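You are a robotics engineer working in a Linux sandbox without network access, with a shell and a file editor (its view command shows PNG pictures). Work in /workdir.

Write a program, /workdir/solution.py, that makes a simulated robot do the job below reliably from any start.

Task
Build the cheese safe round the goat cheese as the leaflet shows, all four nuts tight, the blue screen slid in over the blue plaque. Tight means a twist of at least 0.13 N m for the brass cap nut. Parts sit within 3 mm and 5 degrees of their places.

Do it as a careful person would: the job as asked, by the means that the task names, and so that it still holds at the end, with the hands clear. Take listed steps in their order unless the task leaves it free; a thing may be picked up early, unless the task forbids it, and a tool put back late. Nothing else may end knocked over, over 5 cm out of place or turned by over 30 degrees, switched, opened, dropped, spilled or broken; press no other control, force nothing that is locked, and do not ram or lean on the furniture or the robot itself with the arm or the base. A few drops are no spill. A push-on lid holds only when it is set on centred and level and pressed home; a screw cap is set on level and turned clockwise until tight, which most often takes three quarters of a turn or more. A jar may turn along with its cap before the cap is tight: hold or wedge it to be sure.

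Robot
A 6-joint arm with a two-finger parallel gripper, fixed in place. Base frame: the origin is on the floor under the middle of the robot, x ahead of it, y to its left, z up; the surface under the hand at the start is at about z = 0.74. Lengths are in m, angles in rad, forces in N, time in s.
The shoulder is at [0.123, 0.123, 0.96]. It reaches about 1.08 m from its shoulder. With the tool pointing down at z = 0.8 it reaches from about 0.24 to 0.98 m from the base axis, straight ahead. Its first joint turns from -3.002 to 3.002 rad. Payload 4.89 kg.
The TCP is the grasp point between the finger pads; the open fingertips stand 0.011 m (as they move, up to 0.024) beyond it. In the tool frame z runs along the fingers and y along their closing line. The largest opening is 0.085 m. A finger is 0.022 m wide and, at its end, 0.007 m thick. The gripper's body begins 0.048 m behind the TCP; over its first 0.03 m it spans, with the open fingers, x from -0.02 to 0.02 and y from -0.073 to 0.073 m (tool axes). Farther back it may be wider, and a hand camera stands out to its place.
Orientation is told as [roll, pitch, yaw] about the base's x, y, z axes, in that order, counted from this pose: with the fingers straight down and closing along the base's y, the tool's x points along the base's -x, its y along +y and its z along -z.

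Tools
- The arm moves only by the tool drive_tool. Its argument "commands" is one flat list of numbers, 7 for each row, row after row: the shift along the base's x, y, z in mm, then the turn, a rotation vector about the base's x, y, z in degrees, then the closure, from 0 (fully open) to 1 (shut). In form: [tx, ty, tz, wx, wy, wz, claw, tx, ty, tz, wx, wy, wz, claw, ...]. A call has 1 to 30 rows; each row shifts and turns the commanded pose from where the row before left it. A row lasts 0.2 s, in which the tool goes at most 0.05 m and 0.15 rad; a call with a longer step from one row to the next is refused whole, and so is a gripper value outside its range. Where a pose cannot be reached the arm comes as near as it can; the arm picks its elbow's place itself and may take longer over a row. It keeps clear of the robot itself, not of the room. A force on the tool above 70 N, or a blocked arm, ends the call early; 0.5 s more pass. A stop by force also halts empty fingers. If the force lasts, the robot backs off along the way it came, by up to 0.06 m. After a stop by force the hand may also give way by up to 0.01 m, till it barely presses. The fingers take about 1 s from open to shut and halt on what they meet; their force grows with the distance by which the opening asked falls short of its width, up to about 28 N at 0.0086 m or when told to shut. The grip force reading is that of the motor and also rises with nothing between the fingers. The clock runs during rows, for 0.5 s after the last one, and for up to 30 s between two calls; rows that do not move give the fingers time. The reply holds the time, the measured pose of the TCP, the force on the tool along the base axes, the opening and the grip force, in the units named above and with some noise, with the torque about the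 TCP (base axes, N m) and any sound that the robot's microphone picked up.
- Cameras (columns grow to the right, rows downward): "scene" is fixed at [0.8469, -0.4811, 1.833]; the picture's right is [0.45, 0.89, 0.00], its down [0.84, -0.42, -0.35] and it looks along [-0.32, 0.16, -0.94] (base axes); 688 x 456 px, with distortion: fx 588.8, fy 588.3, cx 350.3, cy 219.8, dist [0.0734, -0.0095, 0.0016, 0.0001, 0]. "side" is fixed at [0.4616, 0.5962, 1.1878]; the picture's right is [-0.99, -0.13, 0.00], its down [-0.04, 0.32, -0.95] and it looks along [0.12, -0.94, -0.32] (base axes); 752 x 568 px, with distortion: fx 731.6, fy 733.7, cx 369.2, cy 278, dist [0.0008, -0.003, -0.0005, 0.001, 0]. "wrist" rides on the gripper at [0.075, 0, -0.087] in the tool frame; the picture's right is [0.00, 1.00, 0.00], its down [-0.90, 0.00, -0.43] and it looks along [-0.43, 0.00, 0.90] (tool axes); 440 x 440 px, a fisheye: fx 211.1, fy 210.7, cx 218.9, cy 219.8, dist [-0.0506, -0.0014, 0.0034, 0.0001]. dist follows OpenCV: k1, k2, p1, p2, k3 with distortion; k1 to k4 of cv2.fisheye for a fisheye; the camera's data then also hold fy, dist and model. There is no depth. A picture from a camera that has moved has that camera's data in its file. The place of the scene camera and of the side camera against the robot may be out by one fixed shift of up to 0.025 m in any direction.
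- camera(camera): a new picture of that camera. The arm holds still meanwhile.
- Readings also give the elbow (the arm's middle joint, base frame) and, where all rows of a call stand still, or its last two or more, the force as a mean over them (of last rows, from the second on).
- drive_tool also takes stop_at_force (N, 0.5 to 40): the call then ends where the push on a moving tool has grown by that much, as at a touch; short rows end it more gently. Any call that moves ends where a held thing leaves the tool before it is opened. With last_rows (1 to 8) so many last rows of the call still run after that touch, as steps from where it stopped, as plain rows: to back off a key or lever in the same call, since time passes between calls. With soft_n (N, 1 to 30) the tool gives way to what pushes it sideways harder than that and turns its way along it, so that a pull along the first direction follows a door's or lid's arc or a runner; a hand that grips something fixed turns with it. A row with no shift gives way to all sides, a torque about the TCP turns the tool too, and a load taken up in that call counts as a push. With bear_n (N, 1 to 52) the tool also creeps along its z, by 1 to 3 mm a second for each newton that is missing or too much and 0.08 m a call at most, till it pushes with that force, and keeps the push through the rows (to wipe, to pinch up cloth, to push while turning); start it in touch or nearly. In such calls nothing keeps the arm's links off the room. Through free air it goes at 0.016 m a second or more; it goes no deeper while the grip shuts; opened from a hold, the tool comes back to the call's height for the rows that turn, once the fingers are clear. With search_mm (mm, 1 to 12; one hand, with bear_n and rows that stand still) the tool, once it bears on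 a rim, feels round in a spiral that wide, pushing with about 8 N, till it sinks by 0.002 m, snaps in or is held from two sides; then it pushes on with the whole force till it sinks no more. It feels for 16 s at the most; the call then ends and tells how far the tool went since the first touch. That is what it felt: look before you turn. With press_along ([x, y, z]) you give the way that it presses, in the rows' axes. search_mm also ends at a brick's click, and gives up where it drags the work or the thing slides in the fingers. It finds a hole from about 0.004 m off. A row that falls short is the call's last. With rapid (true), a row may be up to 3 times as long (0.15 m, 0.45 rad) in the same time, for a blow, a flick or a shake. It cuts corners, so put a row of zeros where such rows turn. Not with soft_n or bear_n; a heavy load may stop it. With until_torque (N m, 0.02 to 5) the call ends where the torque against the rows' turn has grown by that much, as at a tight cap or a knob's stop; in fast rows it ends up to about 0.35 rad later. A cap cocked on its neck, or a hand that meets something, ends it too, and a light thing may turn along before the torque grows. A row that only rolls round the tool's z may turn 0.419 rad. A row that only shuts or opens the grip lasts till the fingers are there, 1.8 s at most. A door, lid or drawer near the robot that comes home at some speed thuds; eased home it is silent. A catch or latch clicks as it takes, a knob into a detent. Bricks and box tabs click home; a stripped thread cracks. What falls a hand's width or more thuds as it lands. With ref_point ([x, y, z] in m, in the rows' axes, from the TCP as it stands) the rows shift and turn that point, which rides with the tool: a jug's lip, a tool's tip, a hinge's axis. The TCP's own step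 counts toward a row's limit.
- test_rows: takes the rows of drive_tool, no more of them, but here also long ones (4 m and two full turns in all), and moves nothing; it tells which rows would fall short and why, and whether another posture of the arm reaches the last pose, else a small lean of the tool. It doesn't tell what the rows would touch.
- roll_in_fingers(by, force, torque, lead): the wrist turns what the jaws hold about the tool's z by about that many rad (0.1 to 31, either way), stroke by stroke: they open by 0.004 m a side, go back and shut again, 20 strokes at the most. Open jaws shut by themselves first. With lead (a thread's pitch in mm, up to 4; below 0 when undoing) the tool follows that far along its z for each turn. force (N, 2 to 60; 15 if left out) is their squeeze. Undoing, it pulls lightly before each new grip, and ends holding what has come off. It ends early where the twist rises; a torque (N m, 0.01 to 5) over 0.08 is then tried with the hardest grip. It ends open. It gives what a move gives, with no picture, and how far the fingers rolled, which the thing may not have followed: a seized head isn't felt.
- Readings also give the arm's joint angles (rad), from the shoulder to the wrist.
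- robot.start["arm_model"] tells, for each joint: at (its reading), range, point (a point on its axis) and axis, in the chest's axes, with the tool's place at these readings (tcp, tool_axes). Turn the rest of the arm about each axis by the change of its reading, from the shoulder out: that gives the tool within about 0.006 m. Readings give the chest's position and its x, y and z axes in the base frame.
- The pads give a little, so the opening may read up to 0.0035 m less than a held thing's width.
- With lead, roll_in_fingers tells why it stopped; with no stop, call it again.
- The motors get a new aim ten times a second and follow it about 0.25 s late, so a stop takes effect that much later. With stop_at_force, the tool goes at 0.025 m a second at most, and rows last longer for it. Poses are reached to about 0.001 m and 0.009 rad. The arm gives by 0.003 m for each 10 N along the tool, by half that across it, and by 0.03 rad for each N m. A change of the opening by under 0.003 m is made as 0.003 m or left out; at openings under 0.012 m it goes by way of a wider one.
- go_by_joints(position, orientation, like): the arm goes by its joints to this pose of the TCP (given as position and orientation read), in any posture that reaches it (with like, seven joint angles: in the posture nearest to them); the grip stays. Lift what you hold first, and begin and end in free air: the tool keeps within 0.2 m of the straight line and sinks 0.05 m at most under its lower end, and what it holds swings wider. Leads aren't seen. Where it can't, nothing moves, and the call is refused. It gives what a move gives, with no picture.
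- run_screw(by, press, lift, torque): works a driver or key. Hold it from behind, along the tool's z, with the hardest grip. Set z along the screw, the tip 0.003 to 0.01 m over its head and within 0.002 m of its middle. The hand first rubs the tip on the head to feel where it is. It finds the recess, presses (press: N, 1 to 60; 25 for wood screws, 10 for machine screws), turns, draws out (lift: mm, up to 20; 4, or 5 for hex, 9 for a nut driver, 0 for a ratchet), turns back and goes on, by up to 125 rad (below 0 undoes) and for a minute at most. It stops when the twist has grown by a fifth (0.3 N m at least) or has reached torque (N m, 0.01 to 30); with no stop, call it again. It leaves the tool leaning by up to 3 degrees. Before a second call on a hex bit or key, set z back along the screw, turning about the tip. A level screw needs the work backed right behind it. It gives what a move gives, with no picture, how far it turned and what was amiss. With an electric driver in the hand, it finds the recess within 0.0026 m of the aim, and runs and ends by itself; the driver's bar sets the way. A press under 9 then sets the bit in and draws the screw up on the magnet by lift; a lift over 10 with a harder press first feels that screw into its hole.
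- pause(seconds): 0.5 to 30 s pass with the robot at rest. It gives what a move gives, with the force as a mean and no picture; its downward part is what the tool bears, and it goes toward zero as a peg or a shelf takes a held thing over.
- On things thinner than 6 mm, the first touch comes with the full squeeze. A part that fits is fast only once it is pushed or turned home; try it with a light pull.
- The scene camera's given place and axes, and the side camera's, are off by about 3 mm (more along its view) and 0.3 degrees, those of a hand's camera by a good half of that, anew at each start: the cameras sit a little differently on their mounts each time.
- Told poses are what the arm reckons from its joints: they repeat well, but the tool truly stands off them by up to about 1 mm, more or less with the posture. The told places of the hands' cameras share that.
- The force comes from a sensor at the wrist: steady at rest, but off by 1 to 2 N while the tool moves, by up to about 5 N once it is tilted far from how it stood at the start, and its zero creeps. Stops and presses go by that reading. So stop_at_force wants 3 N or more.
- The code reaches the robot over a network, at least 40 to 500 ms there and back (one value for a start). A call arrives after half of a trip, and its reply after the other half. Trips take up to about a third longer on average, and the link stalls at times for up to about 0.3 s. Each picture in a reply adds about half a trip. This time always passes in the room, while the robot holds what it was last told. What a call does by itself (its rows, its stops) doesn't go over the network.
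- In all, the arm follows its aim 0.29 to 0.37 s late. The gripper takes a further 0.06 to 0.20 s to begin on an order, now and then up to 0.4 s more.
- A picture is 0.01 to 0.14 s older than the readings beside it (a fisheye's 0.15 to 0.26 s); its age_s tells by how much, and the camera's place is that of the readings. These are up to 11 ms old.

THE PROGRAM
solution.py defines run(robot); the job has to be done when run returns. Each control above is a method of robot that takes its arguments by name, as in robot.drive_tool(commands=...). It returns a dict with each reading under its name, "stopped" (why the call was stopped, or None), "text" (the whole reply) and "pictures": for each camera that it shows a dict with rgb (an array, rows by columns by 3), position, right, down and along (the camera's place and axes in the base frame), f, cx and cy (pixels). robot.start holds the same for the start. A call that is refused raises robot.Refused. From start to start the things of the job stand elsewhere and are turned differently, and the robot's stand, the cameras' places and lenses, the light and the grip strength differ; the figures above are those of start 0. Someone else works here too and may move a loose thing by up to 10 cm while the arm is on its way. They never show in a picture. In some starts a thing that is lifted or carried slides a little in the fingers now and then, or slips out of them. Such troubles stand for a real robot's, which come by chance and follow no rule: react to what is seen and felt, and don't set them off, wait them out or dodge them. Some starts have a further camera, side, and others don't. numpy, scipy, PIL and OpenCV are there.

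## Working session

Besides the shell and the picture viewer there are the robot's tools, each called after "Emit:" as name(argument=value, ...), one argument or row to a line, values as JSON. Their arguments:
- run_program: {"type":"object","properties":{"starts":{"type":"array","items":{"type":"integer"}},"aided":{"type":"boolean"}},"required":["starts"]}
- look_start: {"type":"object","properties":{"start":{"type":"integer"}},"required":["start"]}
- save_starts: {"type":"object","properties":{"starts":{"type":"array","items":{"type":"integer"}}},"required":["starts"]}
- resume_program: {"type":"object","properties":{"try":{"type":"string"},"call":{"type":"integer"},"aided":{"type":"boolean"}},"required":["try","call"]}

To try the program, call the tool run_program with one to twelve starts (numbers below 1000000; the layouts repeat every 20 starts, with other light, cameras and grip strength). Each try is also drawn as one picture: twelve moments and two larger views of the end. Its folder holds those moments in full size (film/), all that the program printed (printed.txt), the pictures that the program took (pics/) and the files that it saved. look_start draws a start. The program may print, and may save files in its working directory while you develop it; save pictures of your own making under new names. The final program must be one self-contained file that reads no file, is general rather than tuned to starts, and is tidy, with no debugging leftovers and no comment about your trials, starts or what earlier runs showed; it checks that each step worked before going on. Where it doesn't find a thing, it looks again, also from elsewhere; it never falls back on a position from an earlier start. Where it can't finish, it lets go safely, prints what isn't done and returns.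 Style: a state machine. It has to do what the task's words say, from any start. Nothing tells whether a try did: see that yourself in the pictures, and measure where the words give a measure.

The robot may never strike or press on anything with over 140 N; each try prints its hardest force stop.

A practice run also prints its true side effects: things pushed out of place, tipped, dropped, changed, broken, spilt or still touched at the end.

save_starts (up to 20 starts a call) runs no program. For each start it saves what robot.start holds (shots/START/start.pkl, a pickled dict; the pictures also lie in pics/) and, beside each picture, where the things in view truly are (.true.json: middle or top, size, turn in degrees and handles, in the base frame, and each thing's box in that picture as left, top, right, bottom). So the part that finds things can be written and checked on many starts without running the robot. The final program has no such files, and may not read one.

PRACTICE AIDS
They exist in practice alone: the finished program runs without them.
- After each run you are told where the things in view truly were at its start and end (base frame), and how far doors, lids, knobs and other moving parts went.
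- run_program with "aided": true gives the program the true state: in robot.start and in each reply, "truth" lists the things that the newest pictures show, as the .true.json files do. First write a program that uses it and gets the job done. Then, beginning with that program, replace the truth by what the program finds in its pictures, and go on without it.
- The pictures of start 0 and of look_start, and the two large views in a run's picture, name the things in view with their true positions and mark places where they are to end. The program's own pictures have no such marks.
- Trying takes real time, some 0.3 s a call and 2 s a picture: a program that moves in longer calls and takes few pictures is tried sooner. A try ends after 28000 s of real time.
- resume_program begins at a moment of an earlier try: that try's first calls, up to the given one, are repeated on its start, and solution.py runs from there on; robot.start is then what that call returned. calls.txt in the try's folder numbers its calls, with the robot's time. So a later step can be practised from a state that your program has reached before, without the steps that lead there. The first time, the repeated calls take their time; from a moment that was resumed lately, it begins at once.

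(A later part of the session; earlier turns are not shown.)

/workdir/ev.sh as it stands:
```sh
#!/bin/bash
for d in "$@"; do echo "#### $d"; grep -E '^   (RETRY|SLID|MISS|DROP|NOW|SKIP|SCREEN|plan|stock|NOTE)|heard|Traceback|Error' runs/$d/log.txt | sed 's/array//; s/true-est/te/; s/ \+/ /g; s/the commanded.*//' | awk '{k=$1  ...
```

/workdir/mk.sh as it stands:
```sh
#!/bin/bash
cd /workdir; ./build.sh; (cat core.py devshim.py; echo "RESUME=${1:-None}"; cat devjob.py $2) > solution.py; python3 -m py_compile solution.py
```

```bash
cd /workdir && sed -n 283,325p src/70_job.py && cat src/60_kinds.py && ./mk.sh None
```

```text
            raise Setback('it has left the fingers')
        return self.height() < self.part.seated

    def back_off(self, height):
        """Rises to a height over the seat, looks at the part and the safe again and aims anew."""
        self.arm.rise((height - self.height()) * MM)
        self.measure()
        self.aim_at(max(height, self.height()))

    def let_go(self, opening):
        self.arm.grip(opening * MM)
        self.held = None
        self.arm.rise(0.04)

    def set_down(self):
        """Brings the held part to rest on the table, still in the fingers. Returns its pose."""
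        arm, rest = self.arm, self.where
        if self.part in RACKED:
            return self.stand_on_rack()
        if self.seat is not None and apart(arm.aim @ self.held, rest) < 0.03 and not self.on_safe(rest):
            arm.move(shifted(rest @ inverse(self.held), UP * max((arm.aim @ self.held - rest)[2, 3], 0.01)), 0.005)
        else:
            if is_upright(rest) or np.allclose(self.hold, self.part.slanting_hold()):
                rest = self.parking_place(np.eye(4), [inverse(self.held)])
            else:
                rest = self.parking_place(lying(self.part.shape), [inverse(self.held), self.part.slanting_hold()])
            self.skim(shifted(rest @ inverse(self.held), UP * (0.03 + self.part.shape.radius / 2)))
            self.check_hold(self.look())
            arm.move(shifted(rest @ inverse(self.held), UP * 0.02), 0.01)
        arm.creep(shifted(rest @ inverse(self.held), UP * -6 * MM), 4, 1.5 * MM)
        return rest

    def stand_on_rack(self):
        """Stands a screen on top of the rack. Held off its middle, it comes down slantwise, which turns it square if it has sagged."""
        arm = self.arm
        rest = min((self.rack @ level(0, -38 * MM, 32 * MM, turn) for turn in (0, np.pi)),
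                   key=lambda option: abs(twist_of(option @ inverse(self.held)) - twist_of(arm.aim)) + 9 * (not attainable(option @ inverse(self.held))))
        tool, slant = rest @ inverse(self.held), UP + rest[:3, 0] * (not is_centred(inverse(self.held)))
        start = shifted(tool, slant * 0.045)
        self.skim(start)
        arm.creep(shifted(tool, slant * -8 * MM), 4, 2 * MM)
        return level(*(arm.told @ self.held)[:2, 3], rest[2, 3], yaw_of(rest))



# ---------------------------------------------------------------- the kinds of parts

LEANS = (0, -12, 12, -24, 24)
ROUND = tuple(turns(15))


def is_raised(where):
    return where[2, 3] > TABLE + 0.008


def is_centred(hold):
    return abs(hold[0, 3]) < 0.02


class Part:
    """A kind of part: how it is found, held and put in. Lengths are in mm."""

    symmetry = (0.0,)   # turns that leave it looking the same
    squeeze = 0         # the opening asked while it is held
    offsets = (0,)      # places along its x at which it may be gripped
    sides = (0.0,)      # turns of the hand about it
    scoop = None        # the (x, z) of the fingertips in the slanting hold by which it is stood up after a fall
    carrying_sides = (0.0, np.pi)  # turns of the hand about it as it lies
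    perch = None        # the height at which it may come to lie on the safe
    nudges = ()         # the spots beside its seat that are tried when it does not enter
    leeway = 4          # how far it may slide in the fingers before it is gripped anew
    seated = 2.2        # the height over its seat at which it counts as put in
    proud = 4.5         # the same, as it shows in a picture from above
    is_watched = False  # whether the hand camera can tell how it lies in the fingers

    def hold(self, x, z, side, lean, overlap=0):
        """The tool's pose in the part's frame, with the fingertips reaching this far past a point."""
        reach = fingertip(self.width * MM) - overlap * MM
        return tool_down((x * MM, 0, z * MM), side) @ pose(turn=(0, lean * DEG, 0)) @ pose((0, 0, -reach))

    def slanting_hold(self):
        return self.hold(*self.scoop, 0, -45)

    def holds(self, where):
        """The ways to take it as it stands or lies: a cost, the hold and its poses that look alike, cheapest first."""
        if is_upright(where):
            alike = [where @ level(0, 0, 0, turn) for turn in self.symmetry]
            options = [(abs(lean) / 6 + abs(x) / 3, self.hold(x, self.tips + self.bite / 2 + abs(lean) / 8, side, lean, self.bite / 2))
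                       for lean, x, side in itertools.product(LEANS, self.offsets, self.sides)]
        else:
            alike, options = self.either_end(where), [(0, self.slanting_hold())] + self.carrying_holds()
        return [(cost, hold, alike) for cost, hold in sorted(options, key=lambda option: option[0])]

    def carrying_holds(self):
        """Holds, with their costs, by which a lying part is taken to a place where it can be stood up."""
        return [(10 + abs(lean) / 6 + abs(x) / 3 + 4 * abs(np.sin(side)) + 4 * abs(np.sin(2 * side)),
                 inverse(lying(self.shape)) @ level(0, 0, 0, side) @ self.hold(x, 10 + abs(lean) / 15, 0, lean, 6))
                for lean, x, side in itertools.product((0, -15, 15, -30, 30), self.offsets, self.carrying_sides)]

    def either_end(self, where):
        """The poses that a lying part cannot be told from."""
        return [where, where @ pose((0, 0, 2 * self.shape.middle[2]), (np.pi, 0, 0))]

    def middle(self, where):
        return carry(where, self.shape.middle)

    def find(self, views, centre, half, floor):
        """The rough poses of such parts on a level top."""
        return []

    def find_fallen(self, views, centre, half, floor):
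        """The rough poses of such parts that have fallen over, where find does not see them."""
        return []

    def refine(self, view, where):
        """Its exact pose from a close view, or None if it is not there."""
        where, share = fit(view, self.shape, where, resting(where, 0.1), (4, 3, 2))
        return where if share > 0.55 else None

    def miss(self, view, where):
        """Its true pose from the one assumed, as seen once the fingers have closed on it."""
        return np.eye(4)

    def is_home(self, off):
        """Whether a part seen at this pose from its seat is in its place."""
        return off[2, 3] < self.proud * MM


class Post(Part):
    name, shape = 'post', POST
    seen_held = Shape(POST_BODY, 'any', POST.marks)
    width, wide, tips, bite = 30, 48, 91, 33
    sides, scoop = tuple(turns(90)), (3, 95)
    nudges = (*ring(1.9, 4), *ring(3.2, 8))
    entry, proud, leeway, is_watched = 140, 3.2, 10, True
    seats = [level(i * PITCH * MM, j * PITCH * MM, 14 * MM, k * QUARTER) for k, (i, j) in enumerate(CORNERS)]
    find, find_fallen = staticmethod(find_posts), staticmethod(find_lying_posts)

    def refine(self, view, where):
        if not is_upright(where):
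            where, share = fit(view, POST_OUTLINE, where)
        elif is_raised(where):
            where, share = fit(view, self.seen_held, where, (MM, MM, 2 * MM, 1e-6, 1e-6, 0.03), (3, 2))
        else:
            where, share = fit_post(view, where)
        return where if share > 0.6 else None


class Cheese(Part):
    name, shape = 'cheese', CHEESE
    seen_held = CHEESE_ON_STRAW
    width, wide, tips, bite = 53, 80, 6, 22
    symmetry, squeeze, perch = ROUND, 49.5, 18
    entry, seated = 0, 26
    seats = [level(0, 0, 18 * MM)]
    find = staticmethod(find_cheese)

    def refine(self, view, where):
        for spot in find_cheese([view], where[:3, 3], 0.02, where[2, 3]):
            spot = level(*spot[:3, 3], yaw_of(where))
            return fit(view, CHEESE_ON_STRAW if is_raised(spot) else CHEESE, spot, resting(spot, 0), (6, 4, 3, 2))[0]
        return None

    def is_home(self, off):
        return np.linalg.norm(off[:2, 3]) < 2 * MM


class FlyScreen(Part):
    name, shape, rail = 'fly screen', FLY_SCREEN, 'pine'
    seen_held = Shape([PANE], 'any', rectangle(0, 0, 68.5, 3, 119, 'any'))
    width, wide, tips, bite = 6, 19, 95, 24
    symmetry, offsets = (0.0, np.pi), (0, -44)
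    entry, seated = 120, 26
    nudges = ((0, 0), (1.4, 0), (-1.4, 0), (0, 1.2), (0, -1.2), (2.6, 0), (-2.6, 0))
    seats = [level(0, 0, 0, k * QUARTER) @ level(0, -PITCH * MM, 18 * MM) for k in (1, 2, 3)]
    spreads = (MM, 3 * MM, 0.5 * MM, 1e-6, 1e-6, 0.03)

    def stands_at(self, views, where):
        """Whether the views show its top rail at about this pose."""
        rail = np.array([(x, 0, 118) for x in range(-45, 46, 10)]) * MM
        return surface([nearest_view(views, where)], self.rail, carry(where, rail)).mean() > 0

    def seek(self, view, where):
        """Slides a rough pose along the top rail until both ends match."""
        where, _ = fit(view, self.shape, where, self.spreads, (4, 3, 2))
        ends = Edges(view, Shape(self.shape.solids, None, self.shape.marks[1:4:2]), where, spacing=1, hidden_too=True)
        options = [where @ level(x * MM, 0, 0) for x in range(-30, 31)]
        scores = ndimage.uniform_filter1d([ends.score(inverse(view.camera) @ option) for option in options], 3)
        return options[np.argmax(scores)]

    def refine(self, view, where):
        where, share = fit(view, self.shape, where, self.spreads, (3, 2))
        return where if share > 0.55 else None

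    def miss(self, view, where):
        """Out of its slot it can shift lengthwise, which shows on its stile under the camera."""
        side = level(0, 0, 0, np.pi * (carry(inverse(where), view.eye)[0] < 0))
        if not is_raised(where) or carry(inverse(where @ side), view.eye)[0] > 0.1:
            return np.eye(4)
        shifts = np.arange(-30, 30, 0.5)
        scores = [evidence(view, STILE, where @ side @ level(shift * MM, 0, 0)) - 0.006 * abs(shift) for shift in shifts]
        return level(side[0, 0] * shifts[np.argmax(ndimage.gaussian_filter1d(scores, 1))] * MM, 0, 0)


class Roof(Part):
    name, shape = 'roof', ROOF
    seen_held = Shape(ROOF.solids[:1], 'any', ROOF_SLOT + [edge for i, j in CORNERS for edge in circle(i * PITCH, j * PITCH, 3.5, 8, 'dark')])
    width, wide, tips, bite = 18, 45, 12, 22
    sides, perch = (0.0, np.pi), 154
    entry, seated, is_watched = 16, 3, True
    seats = [level(0, 0, 138 * MM)]
    find = staticmethod(find_roof)


class Nut(Part):
    name, shape = 'nut', NUT
    seen_held = NUT
    width, wide, tips, bite = 18, 36, 3.5, 14
    symmetry, offsets, perch = ROUND, (0, -6, 6), 146
    scoop, carrying_sides = (-1, 10), ROUND
    entry, seated = 8, 7
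    seats = [level(i * PITCH * MM, j * PITCH * MM, 146 * MM) for i, j in CORNERS]
    find = staticmethod(find_nuts)

    def either_end(self, where):
        return [where]

    def refine(self, view, where):
        """Its outline also tells whether it stands or lies, and which way its dome points."""
        spot = level(*self.middle(where)[:2], carry(where, NUT.points)[:, 2].min(), yaw_of(where))
        fits = [fit(view, NUT, spot, resting(spot, 0), (4, 3, 2))]
        fits += [fit(view, NUT, spot @ level(0, 0, 0, yaw) @ lying(NUT), reaches=(4, 3, 2)) for yaw in turns(30)]
        where, share = min(fits, key=lambda pair: misfit(view, NUT, pair[0]) - 0.15 * is_upright(pair[0]))
        return where if share > 0.55 else None


class BlueScreen(FlyScreen):
    name, shape, rail = 'blue screen', BLUE_SCREEN, 'blue'
    seen_held = Shape([PANE, TAB], 'blue', BLUE_SCREEN.marks)
    tips, bite = 133, 25
    offsets = (0,)
    entry = 128
    seats = [level(0, -PITCH * MM, 18 * MM)]


POSTS, CHEESES, FLY_SCREENS, ROOFS, NUTS, BLUE_SCREENS = ORDER = Post(), Cheese(), FlyScreen(), Roof(), Nut(), BlueScreen()
RACKED = (FLY_SCREENS, FLY_SCREENS, FLY_SCREENS, BLUE_SCREENS)
```

```bash
cd /workdir && cat src/50_arm.py devjob.py devshim.py
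```

```text
# ---------------------------------------------------------------- the arm

SHOULDER = np.array([0.06, 0.0, 0.96])
AXIS = SHOULDER[:2]
ARM_LENGTH, WRIST_OFFSET, WRIST_LINK, TOOL_LENGTH, LINK_RADIUS = 0.817, 0.1335, 0.1, 0.242, 0.055
TWIST_LIMIT = 2.9


def swing_at(place):
    """The first joint's angle with the wrist over this place."""
    offset = place[:2] - AXIS
    return bearing(offset) - np.arcsin(WRIST_OFFSET / max(np.linalg.norm(offset), 0.2))


def wrist_of(tool):
    return tool[:3, 3] - TOOL_LENGTH * tool[:3, 2]


def twist_of(tool):
    """The last joint's angle."""
    side = heading(swing_at(wrist_of(tool)) + QUARTER)
    return np.arctan2(side @ tool[:3, 0], side @ tool[:3, 1])


def lean_of(tool):
    """The turn, in its own axes, by which a tool leans from pointing down."""
    return turn_of(inverse(tool_down(tool[:3, 3], yaw_of(tool))) @ tool)


def wrist_joints(tool):
    """The places of the wrist's joints, from the tool to the forearm."""
    wrist = wrist_of(tool)
    side = heading(swing_at(wrist) + QUARTER)
    knuckle = wrist - WRIST_LINK * unit(np.cross(tool[:3, 2], side))
    return wrist, knuckle, knuckle - WRIST_OFFSET * side


def stretch_of(tool):
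    """The share of its length to which the arm is stretched."""
    return np.linalg.norm(wrist_joints(tool)[2] - SHOULDER) / ARM_LENGTH


def links_of(tool):
    """Points along the middle of the wrist and the forearm."""
    wrist, knuckle, joint = wrist_joints(tool)
    bend = ARM_LENGTH / 2 * np.sqrt(max(1 - stretch_of(tool) ** 2, 0))
    elbow = (SHOULDER + joint) / 2 + bend * unit(np.cross(joint - SHOULDER, knuckle - joint))
    return np.vstack([np.linspace(wrist, knuckle, 3), np.linspace(knuckle, joint, 4), np.linspace(joint, elbow, 10)])


def room_for(tool, opening, things, enough):
    """How near the hand and the arm come to any of these (shape, pose) pairs, as far as it is under enough."""
    return min(distances(links_of(tool), things).min() - LINK_RADIUS,
               *(gap((shape, tool), things, enough) for shape in (gripper_shape(opening), WRIST)))


def attainable(tool):
    return abs(twist_of(tool)) < TWIST_LIMIT and 0.27 < stretch_of(tool) < 0.985


def within_reach(tool):
    """The pose, leaning outward as far as the arm needs to get there."""
    axis = heading(bearing(tool[:2, 3] - AXIS) - QUARTER)
    leaning = tool.copy()
    for angle in np.arange(0, 45, 0.5) * DEG:
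        leaning[:3, :3] = pose(turn=axis * angle)[:3, :3] @ tool[:3, :3]
        if stretch_of(leaning) < 0.985:
            break
    return leaning


def between(start, goal, share):
    """A pose on the straight way between two poses."""
    change = inverse(start) @ goal
    return start @ pose(share * change[:3, 3], share * turn_of(change))


def swung(start, goal, share):
    """A pose on an arc round the arm's axis that keeps the last joint within its range."""
    def terms(tool):
        offset = tool[:2, 3] - AXIS
        twist = twist_of(tool)
        slip = wrap(swing_at(tool[:3, 3]) - yaw_of(tool) - twist)
        return np.array([np.linalg.norm(offset), bearing(offset), tool[2, 3], twist + slip, *lean_of(tool)])

    radius, angle, z, twist, *lean = terms(start) * (1 - share) + terms(goal) * share
    place = np.array([*AXIS, z]) + radius * heading(angle)
    return tool_down(place, swing_at(place) - twist) @ pose(turn=lean)


def way(path, start, goal, step, eased=True):
    """Poses along a path, at most a step apart, that start and end gently."""
    coarse = [path(start, goal, share) for share in np.linspace(0, 1, 9)]
    changes = [inverse(a) @ b for a, b in zip(coarse, coarse[1:])]
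    length = 8 * max(max(np.linalg.norm(change[:3, 3]) / step, np.linalg.norm(turn_of(change)) / 0.135) for change in changes)
    count = int(length) + 1
    speeds = np.array([0.3, 0.7] + [1.0] * (count - 1) + [0.7, 0.3] if eased and count > 1 else [1.0] * count)
    return [path(start, goal, share) for share in np.cumsum(speeds) / speeds.sum()]


class Setback(Exception):
    """A step did not go as planned."""


class Arm:
    """Moves the tool through poses and keeps the newest readings."""

    def __init__(self, robot):
        self.robot, self.reading = robot, robot.start
        self.aim, self.closure = self.told, 0.0

    @property
    def told(self):
        turn = Rotation.from_euler('xyz', self.reading['orientation']).as_rotvec()
        return pose(self.reading['position'], turn) @ DOWN

    @property
    def opening(self):
        return self.reading['gripper_width']

    @property
    def is_squeezing(self):
        return self.reading['gripper_force'] > 2

    def send(self, poses, **options):
        """One call with a row for each pose. Returns why it was stopped, if it was."""
        stations = [self.aim] + poses
        rows = [[*((b - a)[:3, 3] / MM), *(turn_of(b @ inverse(a)) / DEG), self.closure] for a, b in zip(stations, poses)]
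        self.reading = self.robot.drive_tool(commands=np.round(rows, 4).ravel().tolist(), **options)
        return self.reading['stopped']

    def drive(self, poses, **options):
        """Goes through these poses. Tells whether it got there without the touch that the options ask for."""
        for first in range(0, len(poses), 30):
            start, batch = self.aim, poses[first:first + 30]
            stopped = self.send(batch, **options)
            if stopped and "row's line" in stopped:
                line = (batch[-1] - start)[:3, 3]
                self.aim = between(start, batch[-1], (self.told - start)[:3, 3] @ line / max(line @ line, 1e-12))
                return False
            if stopped:
                self.aim = self.told
                raise Setback(stopped)
            self.aim = batch[-1]
        self.resync()
        return True

    def resync(self):
        """Rows are relative, so the commanded pose is only known through where the tool comes to rest."""
        change = inverse(self.aim) @ self.told
        far = np.linalg.norm(change[:3, 3]) > 1.5 * MM or np.linalg.norm(turn_of(change)) > 0.01
        self.aim = between(self.aim, self.told, 1.0 if far else 0.3)

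    def follow(self, poses):
        self.drive(poses + poses[-1:])

    def move(self, goal, step=0.04):
        self.follow(way(between, self.aim, goal, step))

    def rise(self, by, step=0.015):
        self.move(within_reach(shifted(self.aim, UP * by)), step)

    def creep(self, goal, force=4, step=2 * MM):
        """Goes slowly and stops at a touch. Tells whether the goal was reached without one."""
        return self.drive(way(between, self.aim, goal, step, eased=False), stop_at_force=force)

    def settle(self, goal, tip):
        """Corrects the pose in small steps, so that a point given in the tool's frame comes to lie as at the goal."""
        for attempt in range(4):
            told = self.told
            turn, miss = turn_of(goal @ inverse(told)), carry(goal, tip) - carry(told, tip)
            if attempt < 2 and np.abs(turn).max() > 0.0055:
                self.move(goal @ inverse(told) @ self.aim, 5 * MM)
            elif np.abs(miss[:2]).max() > 0.55 * MM or abs(miss[2]) > 1.5 * MM:
                self.move(shifted(self.aim, miss), 5 * MM)
            else:
                break

    def feel_in(self, width):
        """Bears down and feels round in a spiral, this many mm wide, for a way in."""
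        self.send([self.aim], bear_n=7, search_mm=width, press_along=[0, 0, -1])
        self.aim = self.told

    def roll(self, **options):
        """Turns what lies between the fingers. Returns how far, and whether the twist asked for was reached."""
        self.reading = self.robot.roll_in_fingers(**options)
        self.aim = self.told
        return abs(self.reading['fingers rolled']), 'rose to the torque' in (self.reading['stopped'] or '')

    def route(self, goal, height):
        """Poses that rise to a height, swing over the goal and sink to it."""
        above_start, above_goal = (shifted(where, UP * max(height - where[2, 3], 0)) for where in (self.aim, goal))
        poses = []
        for path, start, end in ((between, self.aim, above_start), (swung, above_start, above_goal), (between, above_goal, goal)):
            if not np.allclose(start, end, atol=1e-4):
                poses += way(lambda *ends: within_reach(path(*ends)), start, end, 0.044)
        return poses or [goal]

    def set_opening(self, opening):
        self.closure = float(np.interp(opening / MM, (0, 8.4, 17.1, 25.2, 42.3, 64.4, 85), (1, 0.9, 0.8, 0.7, 0.5, 0.25, 0)))

    def grip(self, opening):
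        self.set_opening(opening)
        self.drive([self.aim] * 3)


class HandCamera:
    """Takes pictures and places them in the frame of the arm's own readings."""

    def __init__(self, arm):
        self.arm, self.mount, self.white, self.errors = arm, MOUNT, None, []

    def shoot(self):
        picture = self.arm.robot.camera(camera='wrist')['pictures']['wrist']
        tool, told = camera_of(picture) @ inverse(MOUNT), self.arm.told
        self.errors.append([*(tool - told)[:3, 3], *turn_of(tool @ inverse(told))])
        return picture, self.arm.opening

    def develop(self, picture, opening):
        error = np.mean(self.errors, axis=0)
        given = camera_of(picture) @ inverse(MOUNT)
        tool = pose(turn=-error[3:]) @ given
        tool[:3, 3] = given[:3, 3] - error[:3]
        view = View(picture, tool, opening, self.mount, self.white)
        self.white = view.white
        return view

    def look(self):
        return self.develop(*self.shoot())
def tp(x): return level(x['centre'][0],x['centre'][1],x['foot_top_z'][0],x['yaw']*DEG)
TRUE={'post':'grooved post','cheese':'dry goat cheese','fly screen':'fly screen','roof':'slotted roof board','nut':'brass cap nut','blue screen':'blue sliding screen'}
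def six(m): return 'None' if m is None else '(%.1f %.1f %.1f | %.0f %.0f %.0f)'%(*(m[:3,3]*1000),*(turn_of(m)*1000))
_fit=fit; SH=[]
def fit(*a,**k):
    r=_fit(*a,**k); SH.append(round(float(r[1]),2)); return r
class DevJob(Job):
    def step(s,state):
        R=s.arm.robot; R.tag=state.name+':'+(s.part.name if s.part else '')
        R.log('==',R.tag,'call',R.n,'t %.0f'%s.arm.reading['time'])
        s.dump(state); s.cur=state.name
        return super().step(state)
    def retry(s,state,reason):
        s.arm.robot.log('   RETRY',s.part and s.part.name,s.cur,'->',state.name,'#%d'%s.arm.robot.n,reason)
        if 'none is seen' in str(reason):
            s.misses=getattr(s,'misses',0)+1
            if s.misses%2==0:
                s.arm.robot.log('   SKIP',s.part.name); k=s.open_seats(s.part)[0]; s.fitted[s.part][k]=s.part.seats[k]; s.setbacks=0; return State.CHOOSE
        if s.held is not None and state is State.RECOVER and not s.holding():
            R=s.arm.robot; R.log('   DROP',s.part.name,'from',(s.arm.told@s.held)[:3,3]*1000-(0,0,740),'origin',s.where[:2,3]*1000,'base',s.base[:2,3]*1000,'t %.1f'%(s.arm.reading['time']-s.t0))
            R.camera(camera='scene'); R.log('   NOW',[(x['centre'],x['tilt']) for x in R.truth if x['name']==TRUE[s.part.name] and (x['tilt']>3 or np.linalg.norm(x['centre'][:2]-s.arm.told[:2,3])<0.06)])
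        return super().retry(state,reason)
    def dump(s,state):
        d={k:v for k,v in s.__dict__.items() if k not in('arm','camera','part','loose','fitted')}
        d['cam']={k:v for k,v in s.camera.__dict__.items() if k!='arm'}
        if d.get('ground') is not None: d['ground']=d['ground'].points
        d['_']=(state.name,ORDER.index(s.part) if s.part else None,[s.loose[p] for p in ORDER],[s.fitted[p] for p in ORDER],s.arm.aim,s.arm.closure)
        s.arm.robot.states.setdefault(s.arm.robot.n,pickle.dumps(d))
    def restore(s,b):
        d=pickle.loads(b); state,part,loose,fitted,s.arm.aim,s.arm.closure=d.pop('_'); s.camera.__dict__.update(d.pop('cam')); s.__dict__.update(d)
        if s.ground is not None: s.ground=Solid(s.ground)
        s.part=None if part is None else ORDER[part]; s.loose=dict(zip(ORDER,loose)); s.fitted=dict(zip(ORDER,fitted)); return State[state]
    def look(s):
        v=super().look(); R=s.arm.robot
        R.shots[-1].update(tool=v.tool,mount=s.camera.mount,white=s.camera.white,gripped=s.gripped,base=s.base,held=s.held,where=s.where,seat=s.seat,aim=s.arm.aim,part=s.part and s.part.name,floor=s.floor,fitted=[dict(s.fitted[p]) for p in ORDER],loose=[list(s.loose[p]) for p in ORDER],rack=s.rack,leaflet=s.leaflet)
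        if s.held is not None:
            c=carry(v.tool@s.held,s.part.shape.middle); x=s.true_part(c)
            if x is not None and isinstance(s.part,FlyScreen):
                e=v.tool[:3,:3].T@(x['centre']-c)*1000
                if np.abs(e).max()>2.5: R.log('   SCREEN OFF #%d'%R.n,e,x['tilt'])
        return v
    def true_part(s,near):
        c=[x for x in s.arm.robot.truth if x['name']==TRUE[s.part.name]]
        return min(c,key=lambda x:np.linalg.norm(np.subtract(x['centre'],near))) if c else None
    def check_hold(s,v):
        R=s.arm.robot; g=s.held; r=super().check_hold(v)
        c=carry(v.tool@s.held,s.part.shape.middle); x=s.true_part(c); s.te=None if x is None else (v.tool[:3,:3].T@(x['centre']-c)*1000,x['tilt'])
        ch=s.held@inverse(g); sl=np.linalg.norm(ch[:3,3])>0.002 or np.linalg.norm(turn_of(ch))>0.015
        if sl or (x is not None and np.abs(s.te[0]).max()>2.5 and not isinstance(s.part,FlyScreen)): R.log('   SLID' if sl else '   MISS',s.part.name,s.cur,'#%d'%R.n,six(ch),r,'true-est',s.te)
        return r
    def track_safe(s,v):
        b0=s.base; r=super().track_safe(v); R=s.arm.robot
        x=[x for x in R.truth if x['name']=='cheese safe base']
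        R.log('   track #%d'%R.n,SH[-1],(inverse(b0)@s.base)[:3,3]*1000,'true-est',(np.array(x[0]['centre'][:2])-s.base[:2,3])*1000 if x else None)
        return r
    def lower(s):
        r=super().lower(); s.arm.robot.log('   lower',s.part.name,'%.1f'%s.height()); return r
    def seen_at(s,v):
        part,seat=s.part,s.seat; SH.clear(); r=super().seen_at(v); x=s.true_part(carry(s.base@seat,part.shape.middle))
        s.arm.robot.log('   seen',part.name,'#%d'%s.arm.robot.n,SH,six(r),'true',x and (carry(inverse(s.base@seat),x['centre'])-part.shape.middle)*1000); return r
    def lift(s):
        s.t0=s.arm.reading['time']; return super().lift()
    def survey(s):
        r=super().survey(); s.arm.robot.log('   stock',[len(s.loose[p]) for p in ORDER],s.leaflet is not None); return r
    def plan(s,ways):
        r=super().plan(ways)
        if r and (s.seat is None or abs(lean_of(s.hold)[1])>0.3): s.arm.robot.log('   plan',s.part.name,'hold x %.0f lean %.0f'%(s.hold[0,3]*1000,np.degrees(lean_of(s.hold)[1])),s.slot)
        return r
    def grasp(s):
        x=s.true_part(s.part.middle(s.where))
        if x is not None and (not is_upright(s.where) or x['tilt']>3): s.arm.robot.log('   NOTE lying true-est',(x['centre']-s.part.middle(s.where))*1000,x['tilt'],x['yaw'],'%.0f'%np.degrees(yaw_of(s.where)))
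        return super().grasp()
    def travel(s,goal):
        key=s.part and (s.part.name,len(s.fitted[s.part]))
        if s.cur=='ALIGN' and key in INJECT and key not in s.__dict__.setdefault('injected',[]):
            s.injected.append(key); poses=s.arm.route(goal,s.cruising_height()); f=INJECT[key]
            if f is None: f=np.random.default_rng(int(s.base[0,3]*1e5)+len(s.injected)).uniform(0.1,0.75)
            s.arm.follow(poses[:max(1,int(f*len(poses)))]); s.arm.grip((s.part.width+8)*MM); s.arm.robot.pause(seconds=1); raise Setback('injected drop')
        super().travel(goal)
INJECT={}
def run(robot):
    R=Rec(robot); R.states={}
    job=DevJob(R); state=State.FIND_BASE
    if RESUME:
        R.n=RESUME[1]; state=job.restore(pickle.load(open('/workdir/runs/%s/states.pkl'%RESUME[0],'rb'))[R.n])
    try:
        while state is not State.END: state=job.step(state)
    finally:
        R.save(); pickle.dump(R.states,open('states.pkl','wb'))


# ================================================================ DEV
import pickle, time
np.set_printoptions(suppress=True, linewidth=200, precision=2)
class Rec:
    def __init__(s, robot):
        s.r=robot; s.start=robot.start; s.Refused=robot.Refused; s.shots=[]; s.n=0; s.last=robot.start; s.truth=list(robot.start.get('truth',[])); s.tag=''
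        s.f=open('log.txt','w')
    def log(s,*a): print(*a,file=s.f,flush=True)
    def __getattr__(s,name):
        def call(**kw):
            s.n+=1
            r=getattr(s.r,name)(**kw)
            if name=='camera':
                p=dict(r['pictures'][kw['camera']]); p['name']='%d'%s.n; p['tag']=s.tag; p['read']={k:v for k,v in r.items() if k!='pictures'}; p['width']=s.last['gripper_width']; p['last']={k:v for k,v in s.last.items() if k!='pictures'}
                s.shots.append(p)
                if 'truth' in r: s.truth=r['truth']
            elif name!='test_rows':
                s.last=r
                c=kw.get('commands'); o={k:v for k,v in kw.items() if k!='commands'}
                extra=' | '.join(l for l in r['text'].split('\n') if not l.startswith(('time','position','orientation','force:','ft_torque','gripper_','joint','elbow','chest','truth','mean force')))
                extra=extra.replace("the force on the tool changed by as much as was asked; the commanded pose now lies on the row's line, as far along as the tool got",'touch')
                s.log('  #%d'%s.n,name[:5],len(c)//7 if c else '',*o.values(),'z %.1f'%(r['position'][2]*1000),'F',r.get('mean force',r['force']),'w %.1f'%(r['gripper_width']*1000),r['gripper_force'],extra[:500])
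            return r
        return call
    def save(s): pickle.dump(s.shots,open('shots.pkl','wb'))
def tp(x): return level(x['centre'][0],x['centre'][1],x['foot_top_z'][0],x['yaw']*DEG)
```

Emit:
run_program(
  starts=[102],
  aided=true,
)

```text
start 102: the program ran to its end; ended at 1585 s after 435 calls; force stops 0; side effects: none; picture: runs/031_start102/film.png
truly, at the start (base frame, m): cheese safe base middle [0.448, -0.315, 0.817], turned -38.0 degrees; grooved post middle [0.647, -0.507, 0.802], turned 162.0 degrees; grooved post middle [0.619, -0.213, 0.802], turned 159.0 degrees; grooved post middle [0.671, -0.444, 0.802], turned 56.0 degrees; grooved post middle [0.516, -0.159, 0.802], turned 50.0 degrees; fly screen middle [0.696, -0.154, 0.805], turned -31.0 degrees; fly screen middle [0.716, -0.121, 0.805], turned -31.0 degrees; fly screen middle [0.735, -0.088, 0.805], turned -31.0 degrees; blue sliding screen middle [0.755, -0.056, 0.824], turned -31.0 degrees; slotted roof board middle [0.258, -0.547, 0.758], turned -120.0 degrees; dry goat cheese middle [0.134, -0.705, 0.756], turned 38.0 degrees; brass cap nut middle [0.397, -0.733, 0.751], turned -51.0 degrees; brass cap nut middle [0.5, -0.529, 0.751], turned -57.0 degrees; brass cap nut middle [0.083, -0.634, 0.751], turned -117.0 degrees; brass cap nut middle [0.512, -0.64, 0.751], turned 55.0 degrees
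truly, at the end (base frame, m): cheese safe base middle [0.443, -0.314, 0.817], turned -38.0 degrees; grooved post middle [0.43, -0.202, 0.816], turned -129.0 degrees; grooved post middle [0.556, -0.302, 0.816], turned 141.0 degrees; grooved post middle [0.331, -0.327, 0.816], turned -39.0 degrees; grooved post middle [0.455, -0.426, 0.816], turned 52.0 degrees; fly screen middle [0.493, -0.251, 0.818], turned -38.0 degrees; fly screen middle [0.38, -0.264, 0.818], turned -129.0 degrees; fly screen middle [0.505, -0.363, 0.818], turned -129.0 degrees; blue sliding screen middle [0.394, -0.376, 0.837], turned -38.0 degrees; slotted roof board middle [0.444, -0.314, 0.896], turned -39.0 degrees; dry goat cheese middle [0.444, -0.314, 0.774], turned 88.0 degrees; brass cap nut middle [0.456, -0.426, 0.898], turned -51.0 degrees; brass cap nut middle [0.555, -0.301, 0.898], turned -94.0 degrees; brass cap nut middle [0.331, -0.327, 0.898], turned -80.0 degrees; brass cap nut middle [0.43, -0.202, 0.898], turned -19.0 degrees
cheese: it has moved
fly screen: it has to be gripped anew
The cheese safe is built.
```

```bash
cd /workdir && ls runs | tail -8 && W=170 ./ev.sh 031_start102 && grep -E 'roll_' runs/031_start102/log.txt | cut -c1-260
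```

```text
027_start104
027_start105
027_start16
027_start18
027_start19
027_start3
027_start4
031_start102
#### 031_start102
 stock [4, 1, 3, 1, 4, 1] True
 RETRY cheese APPROACH -> LOCATE #184 it has moved
 plan fly screen hold x -44 lean 0 None
 RETRY fly screen LIFT -> PARK #259 it has to be gripped anew
 SLID roof LIFT #291 (-0.4 0.0 -2.1 | -0 -1 0) True te (([-0.11, 0.9 , -0.45]), 0)
  #330 roll_  24 15 0.2 0.8 z 915.8 F [0.33, -0.62, 0.24] w 28.3 0.1 fingers rolled: 18.326 | strokes: 7
  #331 roll_  24 15 0.2 0.8 z 914.9 F [0.71, -0.33, -0.14] w 28.3 0.0 fingers rolled: 15.708 | strokes: 6
  #332 roll_  24 15 0.2 0.8 z 915.0 F [0.61, -0.6, 0.04] w 28.3 0.0 fingers rolled: 3.473 | strokes: 4 | stopped: the twist at the wrist rose to the torque asked for
  #356 roll_  24 15 0.2 0.8 z 915.4 F [0.22, -0.83, 0.14] w 28.3 0.1 fingers rolled: 18.5 | strokes: 7
  #357 roll_  24 15 0.2 0.8 z 913.9 F [-0.06, -0.94, -0.35] w 28.3 0.0 fingers rolled: 15.708 | strokes: 6
  #358 roll_  24 15 0.2 0.8 z 913.5 F [-0.13, -0.79, -0.42] w 28.3 0.1 fingers rolled: 3.473 | strokes: 4 | stopped: the twist at the wrist rose to the torque asked for
  #380 roll_  24 15 0.2 0.8 z 916.8 F [0.24, -0.55, 0.03] w 28.3 0.1 fingers rolled: 18.151 | strokes: 7
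  #381 roll_  24 15 0.2 0.8 z 916.0 F [0.67, -0.77, -0.1] w 28.3 0.0 fingers rolled: 15.882 | strokes: 6
  #382 roll_  24 15 0.2 0.8 z 915.2 F [0.63, -1.11, 0.23] w 28.3 0.0 fingers rolled: 5.149 | strokes: 4 | stopped: the twist at the wrist rose to the torque asked for
  #404 roll_  24 15 0.2 0.8 z 916.9 F [0.34, -0.48, -0.12] w 28.9 0.1 fingers rolled: 18.5 | strokes: 7
  #405 roll_  24 15 0.2 0.8 z 913.9 F [0.52, -0.23, -0.06] w 28.9 0.2 fingers rolled: 15.708 | strokes: 6
  #406 roll_  24 15 0.2 0.8 z 913.5 F [0.46, -0.94, 0.2] w 28.3 0.1 fingers rolled: 4.363 | strokes: 4 | stopped: the twist at the wrist rose to the torque asked for
```

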